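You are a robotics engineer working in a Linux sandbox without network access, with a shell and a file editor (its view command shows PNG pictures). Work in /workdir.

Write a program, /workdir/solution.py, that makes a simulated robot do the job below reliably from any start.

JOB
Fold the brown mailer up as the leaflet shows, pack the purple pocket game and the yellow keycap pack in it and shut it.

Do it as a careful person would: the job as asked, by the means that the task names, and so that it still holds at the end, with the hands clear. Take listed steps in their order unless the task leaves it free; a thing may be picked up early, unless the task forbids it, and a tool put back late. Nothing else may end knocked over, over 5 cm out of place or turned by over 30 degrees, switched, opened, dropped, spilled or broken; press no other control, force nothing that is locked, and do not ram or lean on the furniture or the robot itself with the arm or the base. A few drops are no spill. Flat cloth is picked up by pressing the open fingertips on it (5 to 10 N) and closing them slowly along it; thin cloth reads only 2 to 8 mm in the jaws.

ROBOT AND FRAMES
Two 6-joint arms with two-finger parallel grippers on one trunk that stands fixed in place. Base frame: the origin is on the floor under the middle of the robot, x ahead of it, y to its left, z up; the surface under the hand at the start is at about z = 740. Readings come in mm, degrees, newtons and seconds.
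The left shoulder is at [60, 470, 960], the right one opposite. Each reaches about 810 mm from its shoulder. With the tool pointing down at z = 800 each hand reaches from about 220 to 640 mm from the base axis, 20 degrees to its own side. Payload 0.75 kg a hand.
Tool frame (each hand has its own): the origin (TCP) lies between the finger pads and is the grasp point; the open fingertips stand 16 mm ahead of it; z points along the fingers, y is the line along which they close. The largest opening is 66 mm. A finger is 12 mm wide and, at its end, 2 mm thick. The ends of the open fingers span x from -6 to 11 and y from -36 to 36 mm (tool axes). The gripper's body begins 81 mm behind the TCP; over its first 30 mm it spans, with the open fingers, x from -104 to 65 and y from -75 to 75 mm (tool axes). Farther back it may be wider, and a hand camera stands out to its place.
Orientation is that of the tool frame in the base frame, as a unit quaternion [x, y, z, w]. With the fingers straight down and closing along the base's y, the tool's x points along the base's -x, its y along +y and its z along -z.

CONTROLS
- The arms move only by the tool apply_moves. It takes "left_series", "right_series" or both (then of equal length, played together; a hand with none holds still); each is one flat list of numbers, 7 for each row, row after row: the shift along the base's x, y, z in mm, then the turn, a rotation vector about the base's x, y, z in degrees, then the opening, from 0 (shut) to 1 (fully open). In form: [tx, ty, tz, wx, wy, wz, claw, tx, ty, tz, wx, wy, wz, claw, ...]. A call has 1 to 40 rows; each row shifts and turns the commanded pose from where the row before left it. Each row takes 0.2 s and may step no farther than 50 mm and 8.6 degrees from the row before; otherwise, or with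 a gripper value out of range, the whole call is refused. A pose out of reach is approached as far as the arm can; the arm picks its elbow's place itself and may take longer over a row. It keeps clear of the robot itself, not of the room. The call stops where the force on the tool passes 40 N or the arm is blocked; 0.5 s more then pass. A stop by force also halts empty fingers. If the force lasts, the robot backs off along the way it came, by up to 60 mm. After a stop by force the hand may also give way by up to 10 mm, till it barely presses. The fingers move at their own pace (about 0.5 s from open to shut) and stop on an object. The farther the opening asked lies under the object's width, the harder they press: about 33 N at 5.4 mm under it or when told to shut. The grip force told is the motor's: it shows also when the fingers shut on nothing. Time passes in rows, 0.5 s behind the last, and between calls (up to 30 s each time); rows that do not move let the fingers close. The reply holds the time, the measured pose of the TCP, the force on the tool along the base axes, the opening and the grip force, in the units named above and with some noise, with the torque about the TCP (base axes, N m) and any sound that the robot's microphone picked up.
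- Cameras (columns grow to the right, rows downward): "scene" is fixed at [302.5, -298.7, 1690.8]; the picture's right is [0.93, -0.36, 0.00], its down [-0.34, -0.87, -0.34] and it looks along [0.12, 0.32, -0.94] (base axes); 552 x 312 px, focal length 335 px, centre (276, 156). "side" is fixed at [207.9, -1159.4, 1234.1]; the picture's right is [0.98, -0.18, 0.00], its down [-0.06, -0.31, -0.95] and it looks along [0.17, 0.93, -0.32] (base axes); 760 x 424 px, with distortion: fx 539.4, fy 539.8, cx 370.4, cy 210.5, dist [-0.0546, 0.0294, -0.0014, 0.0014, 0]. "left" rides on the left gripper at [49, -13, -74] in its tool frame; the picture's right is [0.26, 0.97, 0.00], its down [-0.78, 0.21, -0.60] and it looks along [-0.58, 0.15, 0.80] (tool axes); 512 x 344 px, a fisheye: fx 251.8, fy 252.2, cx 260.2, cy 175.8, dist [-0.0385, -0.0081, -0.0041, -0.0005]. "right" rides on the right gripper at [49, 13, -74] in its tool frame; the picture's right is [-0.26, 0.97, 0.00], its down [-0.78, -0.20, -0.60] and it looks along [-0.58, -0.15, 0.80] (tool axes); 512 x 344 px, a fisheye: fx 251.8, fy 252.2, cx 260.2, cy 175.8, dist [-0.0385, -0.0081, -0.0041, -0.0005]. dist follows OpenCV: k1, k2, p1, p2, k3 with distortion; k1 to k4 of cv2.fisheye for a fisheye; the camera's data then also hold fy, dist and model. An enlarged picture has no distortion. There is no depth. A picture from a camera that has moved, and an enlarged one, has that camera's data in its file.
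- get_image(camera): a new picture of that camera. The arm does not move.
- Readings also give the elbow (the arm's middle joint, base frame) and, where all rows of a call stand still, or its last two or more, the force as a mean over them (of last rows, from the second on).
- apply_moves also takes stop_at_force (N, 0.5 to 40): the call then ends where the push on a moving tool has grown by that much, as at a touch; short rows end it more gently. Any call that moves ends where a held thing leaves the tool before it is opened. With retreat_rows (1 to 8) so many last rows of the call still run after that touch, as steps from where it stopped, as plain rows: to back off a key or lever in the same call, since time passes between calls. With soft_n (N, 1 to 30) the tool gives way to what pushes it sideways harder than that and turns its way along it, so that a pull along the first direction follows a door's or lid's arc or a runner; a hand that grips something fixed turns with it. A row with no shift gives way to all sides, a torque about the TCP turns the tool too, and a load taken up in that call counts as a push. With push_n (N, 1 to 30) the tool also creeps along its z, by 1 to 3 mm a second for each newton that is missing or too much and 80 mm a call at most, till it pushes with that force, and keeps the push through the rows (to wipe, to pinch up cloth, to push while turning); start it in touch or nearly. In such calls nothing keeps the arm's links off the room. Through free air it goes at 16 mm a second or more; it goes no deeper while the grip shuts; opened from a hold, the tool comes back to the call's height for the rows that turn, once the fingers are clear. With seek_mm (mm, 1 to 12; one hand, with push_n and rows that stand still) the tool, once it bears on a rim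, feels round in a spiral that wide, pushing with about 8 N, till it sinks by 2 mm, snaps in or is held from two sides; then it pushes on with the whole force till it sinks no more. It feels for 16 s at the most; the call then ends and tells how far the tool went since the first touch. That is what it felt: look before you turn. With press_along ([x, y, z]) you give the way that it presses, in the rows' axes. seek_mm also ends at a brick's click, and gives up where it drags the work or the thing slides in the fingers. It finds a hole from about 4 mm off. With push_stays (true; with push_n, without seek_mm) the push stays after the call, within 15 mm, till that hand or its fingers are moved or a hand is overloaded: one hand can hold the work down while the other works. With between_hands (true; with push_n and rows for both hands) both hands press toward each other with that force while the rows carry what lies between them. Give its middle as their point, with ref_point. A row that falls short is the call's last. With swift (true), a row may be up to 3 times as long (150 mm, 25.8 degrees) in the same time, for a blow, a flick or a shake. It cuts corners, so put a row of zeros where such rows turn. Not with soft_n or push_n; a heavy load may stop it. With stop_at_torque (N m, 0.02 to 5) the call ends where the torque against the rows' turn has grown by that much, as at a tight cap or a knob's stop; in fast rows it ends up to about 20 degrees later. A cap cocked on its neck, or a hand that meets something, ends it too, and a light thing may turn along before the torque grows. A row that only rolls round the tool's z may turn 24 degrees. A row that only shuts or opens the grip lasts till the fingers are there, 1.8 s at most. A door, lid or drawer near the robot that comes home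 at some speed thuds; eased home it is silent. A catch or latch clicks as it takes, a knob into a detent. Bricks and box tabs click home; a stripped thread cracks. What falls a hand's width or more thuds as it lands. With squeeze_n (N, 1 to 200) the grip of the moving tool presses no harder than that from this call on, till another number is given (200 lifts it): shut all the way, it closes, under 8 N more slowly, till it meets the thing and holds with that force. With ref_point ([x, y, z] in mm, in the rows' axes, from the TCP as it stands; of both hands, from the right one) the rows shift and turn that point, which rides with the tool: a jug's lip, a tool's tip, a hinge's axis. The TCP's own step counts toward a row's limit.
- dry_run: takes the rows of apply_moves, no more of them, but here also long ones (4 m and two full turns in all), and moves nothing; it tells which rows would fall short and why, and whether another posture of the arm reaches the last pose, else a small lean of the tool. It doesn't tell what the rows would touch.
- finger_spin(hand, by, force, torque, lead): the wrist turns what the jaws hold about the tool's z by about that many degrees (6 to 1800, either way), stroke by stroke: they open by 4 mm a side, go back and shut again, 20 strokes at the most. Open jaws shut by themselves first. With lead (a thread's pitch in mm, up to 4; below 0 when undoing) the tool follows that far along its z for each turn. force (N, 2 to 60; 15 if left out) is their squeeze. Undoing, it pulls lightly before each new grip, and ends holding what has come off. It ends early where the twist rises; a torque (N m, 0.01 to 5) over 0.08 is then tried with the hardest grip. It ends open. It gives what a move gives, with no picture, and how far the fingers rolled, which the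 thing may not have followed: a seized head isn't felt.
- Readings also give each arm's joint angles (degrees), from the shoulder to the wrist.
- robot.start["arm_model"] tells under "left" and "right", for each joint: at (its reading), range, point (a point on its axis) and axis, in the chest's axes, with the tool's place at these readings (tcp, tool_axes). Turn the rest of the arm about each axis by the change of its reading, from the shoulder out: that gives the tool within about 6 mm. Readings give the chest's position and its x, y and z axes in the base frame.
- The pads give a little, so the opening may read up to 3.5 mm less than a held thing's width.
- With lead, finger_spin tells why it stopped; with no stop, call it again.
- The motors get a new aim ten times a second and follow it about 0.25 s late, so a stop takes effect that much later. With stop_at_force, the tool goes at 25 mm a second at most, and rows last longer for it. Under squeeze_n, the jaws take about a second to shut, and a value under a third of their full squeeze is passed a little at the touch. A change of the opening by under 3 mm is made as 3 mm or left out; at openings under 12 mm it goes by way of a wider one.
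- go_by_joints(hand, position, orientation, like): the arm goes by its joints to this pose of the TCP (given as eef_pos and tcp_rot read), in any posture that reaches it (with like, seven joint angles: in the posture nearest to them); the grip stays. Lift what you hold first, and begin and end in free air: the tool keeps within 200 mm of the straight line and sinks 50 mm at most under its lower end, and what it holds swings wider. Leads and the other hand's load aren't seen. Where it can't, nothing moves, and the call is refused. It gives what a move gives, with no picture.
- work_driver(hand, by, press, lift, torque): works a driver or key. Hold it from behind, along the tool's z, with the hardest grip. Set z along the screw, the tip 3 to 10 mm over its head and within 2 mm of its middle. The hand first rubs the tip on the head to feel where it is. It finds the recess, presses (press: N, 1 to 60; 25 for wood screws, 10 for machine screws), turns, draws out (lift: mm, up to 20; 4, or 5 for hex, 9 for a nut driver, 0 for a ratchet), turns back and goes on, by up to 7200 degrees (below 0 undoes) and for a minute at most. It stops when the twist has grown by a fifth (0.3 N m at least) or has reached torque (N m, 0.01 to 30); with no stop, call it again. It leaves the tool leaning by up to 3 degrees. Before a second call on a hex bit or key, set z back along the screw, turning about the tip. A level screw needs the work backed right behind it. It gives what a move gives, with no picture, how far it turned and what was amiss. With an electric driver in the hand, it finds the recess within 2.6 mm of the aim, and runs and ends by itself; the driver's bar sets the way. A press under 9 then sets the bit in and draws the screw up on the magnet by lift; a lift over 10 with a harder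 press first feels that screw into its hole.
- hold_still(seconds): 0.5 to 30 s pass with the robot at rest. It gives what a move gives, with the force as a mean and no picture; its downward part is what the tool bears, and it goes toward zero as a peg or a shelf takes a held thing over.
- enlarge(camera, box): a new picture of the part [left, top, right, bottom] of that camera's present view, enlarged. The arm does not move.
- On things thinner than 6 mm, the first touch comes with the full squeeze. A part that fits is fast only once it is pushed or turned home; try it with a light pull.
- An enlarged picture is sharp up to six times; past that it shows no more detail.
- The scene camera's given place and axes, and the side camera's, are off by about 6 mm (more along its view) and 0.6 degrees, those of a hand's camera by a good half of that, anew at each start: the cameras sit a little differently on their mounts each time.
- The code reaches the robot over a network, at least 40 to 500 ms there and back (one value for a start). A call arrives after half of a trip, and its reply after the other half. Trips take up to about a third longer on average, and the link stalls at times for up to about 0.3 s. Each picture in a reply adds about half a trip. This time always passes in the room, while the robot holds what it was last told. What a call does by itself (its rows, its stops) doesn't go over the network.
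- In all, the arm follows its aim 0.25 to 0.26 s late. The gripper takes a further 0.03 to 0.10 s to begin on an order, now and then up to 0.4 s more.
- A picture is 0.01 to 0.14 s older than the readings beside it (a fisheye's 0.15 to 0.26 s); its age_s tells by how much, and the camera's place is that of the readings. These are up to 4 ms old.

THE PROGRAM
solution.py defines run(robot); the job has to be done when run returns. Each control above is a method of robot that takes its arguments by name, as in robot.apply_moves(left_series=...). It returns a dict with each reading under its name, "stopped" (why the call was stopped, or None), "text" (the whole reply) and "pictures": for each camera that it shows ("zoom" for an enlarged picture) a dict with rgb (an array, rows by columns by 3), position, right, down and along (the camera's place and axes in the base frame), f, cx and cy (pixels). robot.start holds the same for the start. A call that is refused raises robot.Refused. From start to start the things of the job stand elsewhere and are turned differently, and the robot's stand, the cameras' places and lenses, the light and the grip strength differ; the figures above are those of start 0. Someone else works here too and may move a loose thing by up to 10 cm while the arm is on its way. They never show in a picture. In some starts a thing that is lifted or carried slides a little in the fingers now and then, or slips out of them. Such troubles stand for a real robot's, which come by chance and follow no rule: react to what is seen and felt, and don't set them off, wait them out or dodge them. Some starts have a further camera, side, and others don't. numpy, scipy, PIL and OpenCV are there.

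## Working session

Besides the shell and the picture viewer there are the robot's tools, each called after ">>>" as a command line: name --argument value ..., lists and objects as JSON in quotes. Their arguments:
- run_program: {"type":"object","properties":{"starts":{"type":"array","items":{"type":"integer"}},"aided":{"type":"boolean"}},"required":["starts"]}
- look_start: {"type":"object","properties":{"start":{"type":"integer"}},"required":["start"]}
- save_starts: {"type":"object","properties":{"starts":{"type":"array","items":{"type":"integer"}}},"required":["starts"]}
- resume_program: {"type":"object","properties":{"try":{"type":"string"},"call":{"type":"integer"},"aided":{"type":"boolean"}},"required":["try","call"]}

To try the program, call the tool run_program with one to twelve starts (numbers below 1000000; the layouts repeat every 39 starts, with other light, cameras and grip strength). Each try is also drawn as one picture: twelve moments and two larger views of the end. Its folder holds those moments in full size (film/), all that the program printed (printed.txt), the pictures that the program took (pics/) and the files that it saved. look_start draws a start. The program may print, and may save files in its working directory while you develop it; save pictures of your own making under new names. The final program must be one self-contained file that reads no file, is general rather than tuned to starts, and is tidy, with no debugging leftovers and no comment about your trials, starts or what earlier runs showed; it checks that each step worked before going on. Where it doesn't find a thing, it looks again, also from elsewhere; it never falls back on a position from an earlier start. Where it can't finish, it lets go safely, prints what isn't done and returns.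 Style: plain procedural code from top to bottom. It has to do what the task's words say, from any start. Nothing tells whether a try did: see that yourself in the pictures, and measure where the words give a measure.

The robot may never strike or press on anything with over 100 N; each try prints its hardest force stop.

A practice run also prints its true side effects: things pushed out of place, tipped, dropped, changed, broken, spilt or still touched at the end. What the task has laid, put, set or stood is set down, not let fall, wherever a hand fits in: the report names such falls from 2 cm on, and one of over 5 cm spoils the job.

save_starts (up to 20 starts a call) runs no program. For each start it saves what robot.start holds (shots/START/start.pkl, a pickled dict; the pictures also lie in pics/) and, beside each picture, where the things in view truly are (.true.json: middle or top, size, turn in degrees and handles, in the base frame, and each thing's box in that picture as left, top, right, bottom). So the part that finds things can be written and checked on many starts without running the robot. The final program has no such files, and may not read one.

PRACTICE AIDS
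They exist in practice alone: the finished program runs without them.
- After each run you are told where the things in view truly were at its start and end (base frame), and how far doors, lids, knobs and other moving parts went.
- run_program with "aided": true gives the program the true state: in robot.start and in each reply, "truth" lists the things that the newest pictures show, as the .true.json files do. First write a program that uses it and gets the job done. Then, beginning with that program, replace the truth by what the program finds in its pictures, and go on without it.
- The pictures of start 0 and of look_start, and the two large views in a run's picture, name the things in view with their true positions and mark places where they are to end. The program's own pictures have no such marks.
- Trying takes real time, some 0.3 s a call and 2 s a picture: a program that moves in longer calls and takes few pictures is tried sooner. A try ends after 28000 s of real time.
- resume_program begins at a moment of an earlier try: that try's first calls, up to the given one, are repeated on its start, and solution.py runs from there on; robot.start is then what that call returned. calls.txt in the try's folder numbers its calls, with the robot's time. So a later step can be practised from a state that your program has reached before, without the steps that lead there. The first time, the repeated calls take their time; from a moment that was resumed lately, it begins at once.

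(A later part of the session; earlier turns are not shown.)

```bash
cd /workdir; ls dev; wc -l dev/*.py; ls runs | tail -5
```

```text
D.pkl
arm1.py
arm2.py
cal1.py
cal2.py
cal3.py
cal4.py
cal5.py
cal6.py
dbg.py
e1.py
e10.py
e11.py
e12.py
e13.py
e14.py
e15.py
e16.py
e17.py
e2.py
e3.py
e4.py
e5.py
e6.py
e7.py
e8.py
e9.py
fr.pkl
geo.py
lib0.py
m.png
mk.sh
mont.py
old_p3.py
outl.py
p1_model.py
p2_vision.py
p3_arm.py
p4_moves.py
plt.py
rect.png
side.py
t.py
tab.py
   47 dev/arm1.py
   19 dev/arm2.py
   37 dev/cal1.py
   42 dev/cal2.py
   27 dev/cal3.py
   18 dev/cal4.py
   17 dev/cal5.py
   18 dev/cal6.py
   63 dev/dbg.py
   17 dev/e1.py
   14 dev/e10.py
   31 dev/e11.py
   26 dev/e12.py
   19 dev/e13.py
   26 dev/e14.py
   37 dev/e15.py
   49 dev/e16.py
   13 dev/e17.py
   31 dev/e2.py
   14 dev/e3.py
   19 dev/e4.py
   31 dev/e5.py
   26 dev/e6.py
   15 dev/e7.py
   19 dev/e8.py
   28 dev/e9.py
   78 dev/geo.py
   59 dev/lib0.py
   11 dev/mont.py
  152 dev/old_p3.py
   31 dev/outl.py
  165 dev/p1_model.py
  147 dev/p2_vision.py
  235 dev/p3_arm.py
  105 dev/p4_moves.py
   13 dev/plt.py
   26 dev/side.py
   17 dev/t.py
    8 dev/tab.py
 1750 total
034_start20
035_start20
036_start20
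037_start20
038_start20
```

```bash
cd /workdir/dev; cat p1_model.py p3_arm.py p4_moves.py
```

```text
import re

import cv2
import numpy as np
from scipy.spatial.transform import Rotation as Rot

TABLE = 740.0
CARD = 3.0
HANDS = ("left", "right")
SIDE = {"left": 1, "right": -1}


# ---------------------------------------------------------------- geometry

def rx(degrees):
    return Rot.from_euler("x", degrees, degrees=True).as_matrix()


def ry(degrees):
    return Rot.from_euler("y", degrees, degrees=True).as_matrix()


def rz(degrees):
    return Rot.from_euler("z", degrees, degrees=True).as_matrix()


def turn(vector):
    """Rotation matrix of a rotation vector in degrees."""
    return cv2.Rodrigues(np.radians(np.asarray(vector, float)))[0]


def turn_vector(matrix):
    return np.degrees(Rot.from_matrix(matrix).as_rotvec())


def frame(position=(0, 0, 0), rotation=np.eye(3)):
    pose = np.eye(4)
    pose[:3, :3] = rotation
    pose[:3, 3] = position
    return pose


def hinge(point, axis, degrees):
    rotation = turn(np.asarray(axis, float) * degrees)
    return frame(point - rotation @ point, rotation)


def carry(pose, points):
    return np.asarray(points, float) @ pose[:3, :3].T + pose[:3, 3]


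def inverse(pose):
    return frame(-pose[:3, :3].T @ pose[:3, 3], pose[:3, :3].T)


def on_table(place):
    """Frame of a thing that lies on the table at (x, y, yaw)."""
    return frame((place[0], place[1], TABLE), rz(place[2]))


# ---------------------------------------------------------------- the mailer's die-cut
# Mailer frame: u runs from the front wall to the lid, v to the left, z up from the table.

def make_panels():
    """Name -> (parent, point on the crease, axis of folding, outline in the flat blank)."""
    def both(half):
        return half + [(u, -v) for u, v in half[::-1]]

    def fore_aft(half):
        return half + [(-u, v) for u, v in half[::-1]]

    listed = [
        ("base", None, (0, 0), (1, 0), both([(52.5, 83.2), (-52.5, 83.2)])),
        ("front", "base", (-52.5, 0), (-1, 0),
         both([(-52.5, 80), (-109.5, 80), (-109.5, 10.5), (-103.5, 8.5), (-99.5, 3)])),
        ("back", "base", (52.5, 0), (1, 0), both([(109.5, 80), (52.5, 80)])),
        ("lid", "back", (109.5, 0), (1, 0), both([(211.2, 72.5), (109.5, 72.5)])),
        ("flap", "lid", (211.2, 0), (1, 0),
         both([(261.7, 45), (260, 53.3), (254.3, 61.7), (247.5, 65.8), (241, 67.2), (211.2, 67.2)])),
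    ]
    ear = [(107, 80), (105.6, 103.2), (91.5, 127.7), (60, 127.7), (55.3, 123.3), (55.3, 80)]
    for hand, s in SIDE.items():
        for name, parent, crease, outline in (
            ("front ear", "front", 80, [(-u, v) for u, v in ear]),
            ("back ear", "back", 80, ear),
            ("outer", "base", 83.2, fore_aft([(52.5, 83.2), (54, 89), (54, 140.3)])),
            ("top", hand + " outer", 140.3, fore_aft([(49.7, 140.3), (49.4, 147.1)])),
            ("inner", hand + " top", 147.1,
             fore_aft([(49.4, 147.1), (46.4, 201.7), (38.3, 201.7), (35.5, 204.5), (19.5, 204.5), (16.5, 201.7)])),
            ("wing", "lid", 72.3,
             [(204.5, 72.3), (187.7, 119.5), (155.6, 119.5), (143, 112.4), (131.6, 104), (122.3, 94.8),
              (115.7, 85.3), (112, 76), (111.7, 72.3)]),
        ):
            listed.append((hand + " " + name, parent, (0, s * crease), (0, s), [(u, s * v) for u, v in outline]))
    return {name: (parent, np.array([*point, CARD / 2]), np.cross([*away, 0], [0, 0, 1.0]), np.array(outline, float))
            for name, parent, point, away, outline in listed}


PANELS = make_panels()
SLOTS = [np.array([(u + du, v + dv) for du, dv in ((11, 2.3), (11, -2.3), (-11, -2.3), (-11, 2.3))])
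         for u in (27.5, -27.5) for v in (76.6, -76.6)]


def panel_frames(folds):
    """Where each panel lies in the mailer frame, given the creases' angles."""
    frames = {}
    for name, (parent, point, axis, _) in PANELS.items():
        frames[name] = frames[parent] @ hinge(point, axis, folds.get(name, 0.0)) if parent else np.eye(4)
    return frames


def rim_samples(outline, low, high, spacing):
    """Points along both rims of a plate, each with the direction of its edge."""
    points, tangents = [], []
    for a, b in zip(outline, np.roll(outline, -1, 0)):
        length = np.linalg.norm(b - a)
        count = int(round(length / spacing))
        for k in range(count):
            for z in (low, high):
                points.append([*(a + (b - a) * (k + 0.5) / count), z])
                tangents.append([*((b - a) / length), 0])
    return np.array(points), np.array(tangents)


RIMS = {name: rim_samples(panel[3], 0, CARD, 5.0) for name, panel in PANELS.items()}


# ---------------------------------------------------------------- cameras

def camera_frame(picture):
    axes = np.column_stack([picture["right"], picture["down"], picture["along"]])
    left, _, right = np.linalg.svd(axes)
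    return frame(picture["position"], left @ right)


def pixels(picture, local):
    """Pixels of points that are given in the camera's own frame."""
    x, y, z = np.moveaxis(np.asarray(local, float), -1, 0)
    k = picture.get("dist")
    if picture.get("model") == "fisheye":
        radius = np.hypot(x, y) + 1e-9
        angle = np.minimum(np.arctan2(radius, z), 1.45)
        t = angle ** 2
        scale = angle * (1 + t * (k[0] + t * (k[1] + t * (k[2] + t * k[3])))) / radius
        a, b = x * scale, y * scale
    else:
        z = np.maximum(z, 1.0)
        a, b = x / z, y / z
        if k is not None:
            t = np.minimum(a * a + b * b, 2.0)
            scale = 1 + t * (k[0] + t * (k[1] + t * k[4]))
            a, b = (a * scale + 2 * k[2] * a * b + k[3] * (t + 2 * a * a),
                    b * scale + k[2] * (t + 2 * b * b) + 2 * k[3] * a * b)
    return np.stack([a * picture["f"] + picture["cx"], b * picture.get("fy", picture["f"]) + picture["cy"]], -1)


def sample(image, places):
    places = np.clip(places, -9, 9999).astype(np.float32)
    return cv2.remap(image, places[..., 0], places[..., 1], cv2.INTER_LINEAR)


def tint(rgb):
    """Above zero on card, below zero on the green table, about zero on the grey robot."""
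    rgb = rgb.astype(np.float32)
    return (rgb[..., 0] - rgb[..., 1]) / (rgb.sum(-1) + 30)


# ---------------------------------------------------------------- the arms
# A hand's pose is that of its fingertips; "true" joint angles are the readings plus their offsets.

JOINTS = [0, 1, 3, 4, 5, 6]
FRICTION = np.array([0.17, 1.0, 0.38, 0.17, 0.2, 0.21])     # degrees by which a joint trails its aim
STIFFNESS = np.array([43, 265, 227, 78, 37, 10.4])          # N m per radian
TIP = frame((0, 0, 16))
DOWN = np.diag([-1.0, 1.0, -1.0])
WIDEST = 66.0


def new_state(robot):
    start = robot.start
    state = {"robot": robot, "reply": start, "start": start, "folds": {}}
    for key in ("chain", "offset", "mount", "opening", "command", "doubt", "weight", "last"):
        state[key] = {}
    chest = frame(start["chest position"], np.array(start["chest axes"]).T)
    for hand in HANDS:
        model = start["arm_model"][hand]
        axes = np.array(model["axis"])[JOINTS]
        left, _, right = np.linalg.svd(np.array(model["tool_axes"]).T)
        state["chain"][hand] = {
            "at": np.array(model["at"])[JOINTS], "range": np.array(model["range"])[JOINTS],
            "points": carry(chest, np.array(model["point"])[JOINTS]),
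            "axes": axes / np.linalg.norm(axes, axis=1, keepdims=True) @ chest[:3, :3].T,
            "tip": chest @ frame(model["tcp"], left @ right) @ TIP}
        state["offset"][hand] = np.zeros(6)
        state["mount"][hand] = np.zeros(6)
        state["opening"][hand] = WIDEST
        state["weight"][hand] = 1.0
        guess_command(state, hand)
    return state


def forward(chain, angles):
    """Pose of the fingertips, its change per radian of each joint, and the places of the joints."""
    pose, points, axes = np.eye(4), [], []
    for point, axis, angle in zip(chain["points"], chain["axes"], angles - chain["at"]):
        points.append(pose[:3, :3] @ point + pose[:3, 3])
        axes.append(pose[:3, :3] @ axis)
        pose = pose @ hinge(point, axis, angle)
    pose = pose @ chain["tip"]
    axes, points = np.array(axes), np.array(points)
    return pose, np.vstack([np.cross(axes, pose[:3, 3] - points).T, axes.T]), points


def sag(chain, angles):
    """Degrees by which the arm's weight pulls each joint off its aim."""
    pose, jacobian, points = forward(chain, angles)
    levers = np.tile(27.0 * pose[:3, 2], (6, 1))
    levers[:2] += 1.02 * (points[2] - points[:2])
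    levers[:3] += 0.8 * (points[4] - points[:3])
    return np.degrees((jacobian[3:].T * np.cross(levers, [0, 0, -9.81e-3])).sum(1) / STIFFNESS)


def solve_joints(chain, goal, angles):
    """Joint angles for a pose; out of reach the hand leans rather than fall short."""
    weights = np.array([1, 1, 1, 60, 60, 60.0])
    low, high = chain["range"][:, 0] + 4, chain["range"][:, 1] - 4
    low[2] = 26
    angles = np.clip(angles, low, high)
    for _ in range(25):
        pose, jacobian, _ = forward(chain, angles)
        miss = weights * np.r_[goal[:3, 3] - pose[:3, 3], cv2.Rodrigues(goal[:3, :3] @ pose[:3, :3].T)[0][:, 0]]
        slope = jacobian * weights[:, None]
        for _ in range(2):
            step = np.degrees(np.linalg.solve(slope.T @ slope + 4.0 * np.eye(6), slope.T @ miss))
            slope[:, ((angles <= low) & (step < 0)) | ((angles >= high) & (step > 0))] = 0
        angles = np.clip(angles + step * min(1, 15 / (np.abs(step).max() + 1e-9)), low, high)
        if np.abs(step).max() < 0.01:
            break
    return angles


def posture(chain, goal):
    """The joint angles for a pose, with the wrist bent the usual way."""
    guess = np.array([45.0, 40, 100, 0, 55, 0])
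    for _ in range(3):
        points = forward(chain, guess)[2]
        wrist = np.linalg.norm(forward(chain, guess)[0][:3, 3] - points[4])
        miss = goal[:3, 3] - wrist * goal[:3, 2] - points[4]
        axes = forward(chain, guess)[1][3:, :3].T
        guess[:3] += np.clip(np.degrees(np.linalg.lstsq(np.cross(axes, points[4] - points[:3]).T, miss, rcond=0.02)[0]), -25, 25)
    tries = [np.r_[guess[:3], forearm, bend, roll] for forearm in range(-60, 151, 30) for bend in (30, 70)
             for roll in range(-160, 161, 40)]
    return solve_joints(chain, goal, max(tries, key=lambda q: (forward(chain, q)[0][:3, :3] * goal[:3, :3]).sum()))


def read_joints(state, hand):
    return np.array(state["reply"][hand + "_joint angles"], float)[JOINTS]


def hand_pose(state, hand):
    """Where the fingertips truly are."""
    return forward(state["chain"][hand], read_joints(state, hand) + state["offset"][hand])[0]


def guess_command(state, hand, measured=False):
    """Takes the commanded pose, which no reading tells, to be the one that holds the arm where it is."""
    chain, angles = state["chain"][hand], read_joints(state, hand)
    weight = 0 if measured else state["weight"][hand]
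    state["command"][hand] = forward(chain, angles - weight * sag(chain, angles))[0] @ inverse(TIP)
    state["doubt"][hand] = np.diag(np.array([4, 4, 5, 0.7, 0.7, 0.7, 0.15]) ** 2)
    state["last"][hand] = None


def learn_command(state, hand, expected, trusted):
    """Kalman step for the commanded pose and the arm's weight, from where a free move has ended."""
    chain, angles = state["chain"][hand], read_joints(state, hand)
    pose, jacobian, _ = forward(chain, angles)
    effect = np.zeros((6, 6))
    effect[:3, :3] = np.eye(3)
    effect[3:, 3:] = np.radians(pose[:3, :3])
    effect[:3, 3:] = np.cross(effect[3:, 3:].T, pose[:3, :3] @ TIP[:3, 3]).T
    slope = np.column_stack([np.degrees(np.linalg.pinv(jacobian) @ effect), sag(chain, angles)])
    noise = np.array([0.12, 0.14, 0.14, 0.2, 0.2, 0.2]) * np.where(trusted, 1, 20)
    noise[[3, 5]] /= max(abs(np.sin(np.radians(angles[4]))), 0.01)
    doubt = state["doubt"][hand] + np.diag(np.array([0.1, 0.1, 0.1, 0.02, 0.02, 0.02, 0]) ** 2)
    spread = slope @ doubt @ slope.T + np.diag(noise ** 2)
    miss = angles - expected
    surprise = miss @ np.linalg.solve(spread, miss) / 15
    gain = doubt @ slope.T @ np.linalg.inv(spread + max(surprise - 1, 0) * np.diag(noise ** 2))
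    change, command = gain @ miss, state["command"][hand]
    state["doubt"][hand] = (np.eye(7) - gain @ slope) @ doubt
    state["command"][hand] = frame(command[:3, 3] + change[:3], command[:3, :3] @ turn(change[3:6]))
    state["weight"][hand] += change[6]


def between(start, goal, count):
    spin = turn_vector(goal[:3, :3] @ start[:3, :3].T)
    return [frame(start[:3, 3] + (goal[:3, 3] - start[:3, 3]) * k / count, turn(spin * k / count) @ start[:3, :3])
            for k in range(1, count + 1)]


def rows_needed(start, goal, step):
    spin = np.linalg.norm(turn_vector(goal[:3, :3] @ start[:3, :3].T))
    return int(max(1, np.ceil(np.linalg.norm(goal[:3, 3] - start[:3, 3]) / step), np.ceil(spin / min(7, step / 2 + 1))))


def by_joints(chain, start, goal, step):
    """A straight way for the fingertips on which the wrist turns within its range."""
    first, last = posture(chain, start), posture(chain, goal)
    count = int(max(np.abs(last - first).max() / 7, np.linalg.norm(goal[:3, 3] - start[:3, 3]) / step)) + 1
    return [frame(start[:3, 3] + (goal[:3, 3] - start[:3, 3]) * part, forward(chain, first + (last - first) * part)[0][:3, :3])
            for part in np.arange(1, count) / count] + [goal]


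def row(pose, opening=0.0, force=(0, 0, 0)):
    """A fingertip pose with the opening and the force that the tips are to put on what they touch."""
    return pose, float(opening), np.array(force, float)


def plan_aims(state, hand, path):
    """Joint aims for the rows: each leads its joint by its friction, its weight and the force wanted."""
    chain, offset = state["chain"][hand], state["offset"][hand]
    angles = read_joints(state, hand)
    lead, aims = np.zeros(6), []
    for pose, _, force in path:
        wanted = solve_joints(chain, pose, angles + offset) - offset
        lead = np.clip(lead + 6 * (wanted - angles), -FRICTION, FRICTION)
        angles = wanted
        load = np.degrees(forward(chain, angles + offset)[1][:3].T @ force / 1000 / STIFFNESS)
        rest = angles + load - state["weight"][hand] * sag(chain, angles)
        aims.append(rest + lead)
    return aims + [aims[-1], aims[-1], rest], angles, np.abs(lead) > 0.99 * FRICTION


def play(state, paths, touching, options):
    """Sends the paths to the arms; returns how many of their rows were done."""
    count = len(next(iter(paths.values())))
    plans = {hand: plan_aims(state, hand, path) for hand, path in paths.items()}
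    tools = {hand: [state["command"][hand]] + [forward(state["chain"][hand], aim)[0] @ inverse(TIP) for aim in plan[0]]
             for hand, plan in plans.items()}
    rows, source = {hand: [] for hand in paths}, []
    for k in range(count + 3):
        moves = {hand: np.r_[tool[k + 1][:3, 3] - tool[k][:3, 3],
                             turn_vector(tool[k + 1][:3, :3] @ tool[k][:3, :3].T)] for hand, tool in tools.items()}
        parts = int(max(max(np.linalg.norm(m[:3]) / 48, np.linalg.norm(m[3:]) / 8.3) for m in moves.values())) + 1
        source += [min(k, count - 1)] * parts
        for hand, step in moves.items():
            rows[hand] += [[*(step / parts), np.clip(paths[hand][source[-1]][1] / WIDEST, 0, 1)]] * parts
    for first in range(0, len(source), 40):
        series = {hand + "_series": np.ravel(rows[hand][first:first + 40]).tolist() for hand in rows}
        state["reply"] = state["robot"].apply_moves(**series, **options)
        stopped = state["reply"]["stopped"]
        if stopped:
            number = re.search(r"row (\d+)", stopped)
            done = source[min(first + int(number.group(1)) - 1 if number else first, len(source) - 1)]
            for hand in HANDS:
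                guess_command(state, hand, "measured one" in stopped)
            for hand, path in paths.items():
                state["opening"][hand] = path[done][1]
            return done
    for hand, (_, wanted, moved) in plans.items():
        state["command"][hand] = tools[hand][-1]
        state["last"][hand] = paths[hand][-1]
        state["opening"][hand] = paths[hand][-1][1]
        if hand not in touching and not paths[hand][-1][2].any():
            learn_command(state, hand, wanted, moved)
    return count


def follow(state, paths, touching=(), carrying=False, **options):
    """Plays rows for one hand or both; a hand in touching may be held up by what it touches."""
    for _ in range(4):
        count = max(len(path) for path in paths.values())
        paths = {hand: list(path) + [path[-1]] * (count - len(path)) for hand, path in paths.items()}
        resting = {hand: [last] for hand, last in state["last"].items() if last and hand not in paths}
        done = play(state, paths, touching, options)
        if done == count:
            return True
        if carrying or "left the tool" not in state["reply"]["stopped"]:
            break
        paths, touching = {**resting, **{hand: path[done:] for hand, path in paths.items()}}, HANDS
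    return False


def route(state, hand, stops, step):
    """Rows from where the hand was last sent through the stops, step mm apart."""
    pose, opening, force = state["last"][hand] or row(hand_pose(state, hand), state["opening"][hand])
    path = []
    for goal, goal_opening, goal_force in stops:
        poses = between(pose, goal, rows_needed(pose, goal, step))
        if np.linalg.norm(turn_vector(goal[:3, :3] @ pose[:3, :3].T)) > 50:
            poses = by_joints(state["chain"][hand], pose, goal, step)
        for k, between_pose in enumerate(poses, 1):
            path.append((between_pose, goal_opening, force + (goal_force - force) * k / len(poses)))
        pose, force = goal, goal_force
    return path


def move(state, step=30, touching=(), **stops):
    return follow(state, {hand: route(state, hand, way, step) for hand, way in stops.items()}, touching)


# ---------------------------------------------------------------- poses in the mailer frame

def lean(hand, outward=0.0, away=0.0, roll=0.0):
    """Tool axes: rolled, then leaning away from the robot and out to the hand's own side (degrees)."""
    return rx(-SIDE[hand] * outward) @ ry(away) @ rz(SIDE[hand] * roll) @ DOWN


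def finger_at(point, rotation, opening, toward):
    """Pose that puts one fingertip on the point; the other finger lies toward the given direction."""
    side = np.sign(rotation[:, 1] @ np.asarray(toward, float))
    return frame(np.asarray(point, float) + side * rotation[:, 1] * opening / 2, rotation)


def about_crease(name, angle):
    """Motion of a panel, whose parent lies flat, from flat to that angle."""
    return hinge(PANELS[name][1], PANELS[name][2], angle)


def shifted(pose, shift):
    return frame(pose[:3, 3] + np.asarray(shift, float), pose[:3, :3])


def at(state, pose, opening=0.0, force=(0, 0, 0)):
    """A row whose pose and force are given in the mailer frame."""
    mailer = on_table(state["place"])
    return row(mailer @ pose, opening, mailer[:3, :3] @ np.asarray(force, float))


def steps(*keys, count=6):
    """Values in between the given tuples of numbers."""
    return [value for a, b in zip(keys, keys[1:]) for value in np.linspace(a, b, count + 1)[1:]]


def rest(state, seconds):
    state["reply"] = state["robot"].hold_still(seconds=seconds)


def press_down(state, hand, pose, opening, force):
    """Sets the fingertips down from just above the pose and presses there."""
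    path = route(state, hand, [at(state, shifted(pose, (0, 0, 8)), opening)], 8)
    state["last"][hand] = path[-1]
    path += route(state, hand, [at(state, pose, opening)], 3)
    path += [at(state, pose, opening, (0, 0, -force * part)) for part in (0.3, 0.65, 1)]
    return follow(state, {hand: path}, HANDS)


def hook_pose(name, spot, rotation, angle, opening):
    """The inner finger stands on the spot; the hand is turned about it like the panel."""
    axis = PANELS[name][2]
    return finger_at((*spot, CARD - 1), turn(axis * angle) @ rotation, opening, np.cross([0, 0, 1], axis))


def hook(state, hand, name, edge, rotation, angle, gap=5.0):
    """Raises a flat panel: one fingertip pins the card by the crease, the other lifts the free edge."""
    outward = np.cross([0, 0, 1], PANELS[name][2])
    spot = np.array(edge) + outward[:2] * (gap - WIDEST)
    flat = hook_pose(name, spot, rotation, -2.6, WIDEST)
    move(state, **{hand: [at(state, shifted(flat, (0, 0, 30)), WIDEST)]})
    press_down(state, hand, flat, WIDEST, 18); log = [tips(state, hand, outward)]
    path = [at(state, shifted(flat, -outward * gap / 2 * part), 15, (0, 0, -18)) for part in (0, 0.3, 0.6, 1, 1)]
    follow(state, {hand: path}, HANDS, squeeze_n=9); log += [tips(state, hand, outward)]
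    width = state["reply"][hand + "_width"]
    poses = [hook_pose(name, spot, rotation, a, width) for a, in steps((-2.6,), (angle,), count=11)]
    follow(state, {hand: [at(state, pose, 15, (0, 0, -15)) for pose in poses]}, HANDS); log += [tips(state, hand, outward), now(state, name)]
    rest(state, 4)
    path = [at(state, poses[-1], WIDEST, (0, 0, -8))] * 3
    follow(state, {hand: path + [at(state, shifted(poses[-1], (0, 0, up)), WIDEST) for up in (0, 6, 20, 35)]}, HANDS, squeeze_n=200)
    print('hook', name, *log, 'rest', now(state, name), trueplace(state['reply']))


def slide(state, hand, grip, opening, goal, also=None):
    """Slides the mailer to the goal under the fingertips, which already press on it."""
    start, goal = np.array(state["place"], float), np.array(goal, float)
    reach = np.linalg.norm(goal[:2] - start[:2]) + 2.5 * abs(goal[2] - start[2])
    paths = {hand: [at(state, grip, opening, (0, 0, -7))]}
    for place in steps(start, goal, count=int(reach / 7) + 2):
        state["place"] = place
        pose = on_table(place) @ grip
        way = pose[:3, 3] - paths[hand][-1][0][:3, 3]
        paths[hand].append(row(pose, opening, 3.5 * way / (np.linalg.norm(way) + 1e-6) + [0, 0, -7]))
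        for other, (held, held_opening) in (also or {}).items():
            paths.setdefault(other, []).append(at(state, held, held_opening))
    paths[hand].append(at(state, grip, opening, (0, 0, -7)))
    return follow(state, paths, HANDS)


def wing_grip(hand, back, wing, reach):
    """Jaws astride the hand's own lid wing, with the tips that far from its crease."""
    grip = frame((178, SIDE[hand] * (72.3 + reach), CARD / 2), rz(-SIDE[hand] * 24) @ lean(hand, 90) @ rz(180))
    return panel_frames({"back": back, hand + " wing": wing})[hand + " wing"] @ grip


WEDGE = np.array([(x * (6 + 0.31 * back) + 1, y * (1.5 + 0.43 * back), -back)
                  for back in range(0, 44, 2) for x in (-1, 0, 1) for y in (-1, 0, 1)])


def against(folds, name, spot, rotation, clear=0.0):
    """Pose of the shut fingers that just touch a panel's outer face, with their tips over the spot."""
    panel = panel_frames(folds)[name]
    local = WEDGE @ (panel[:3, :3].T @ rotation).T + [*spot, 0]
    outline = PANELS[name][3].astype(np.float32)
    depth = max(point[2] for point in local if cv2.pointPolygonTest(outline, tuple(point[:2]), True) > -1)
    return frame(carry(panel, (*spot, -depth - clear)), rotation)
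```

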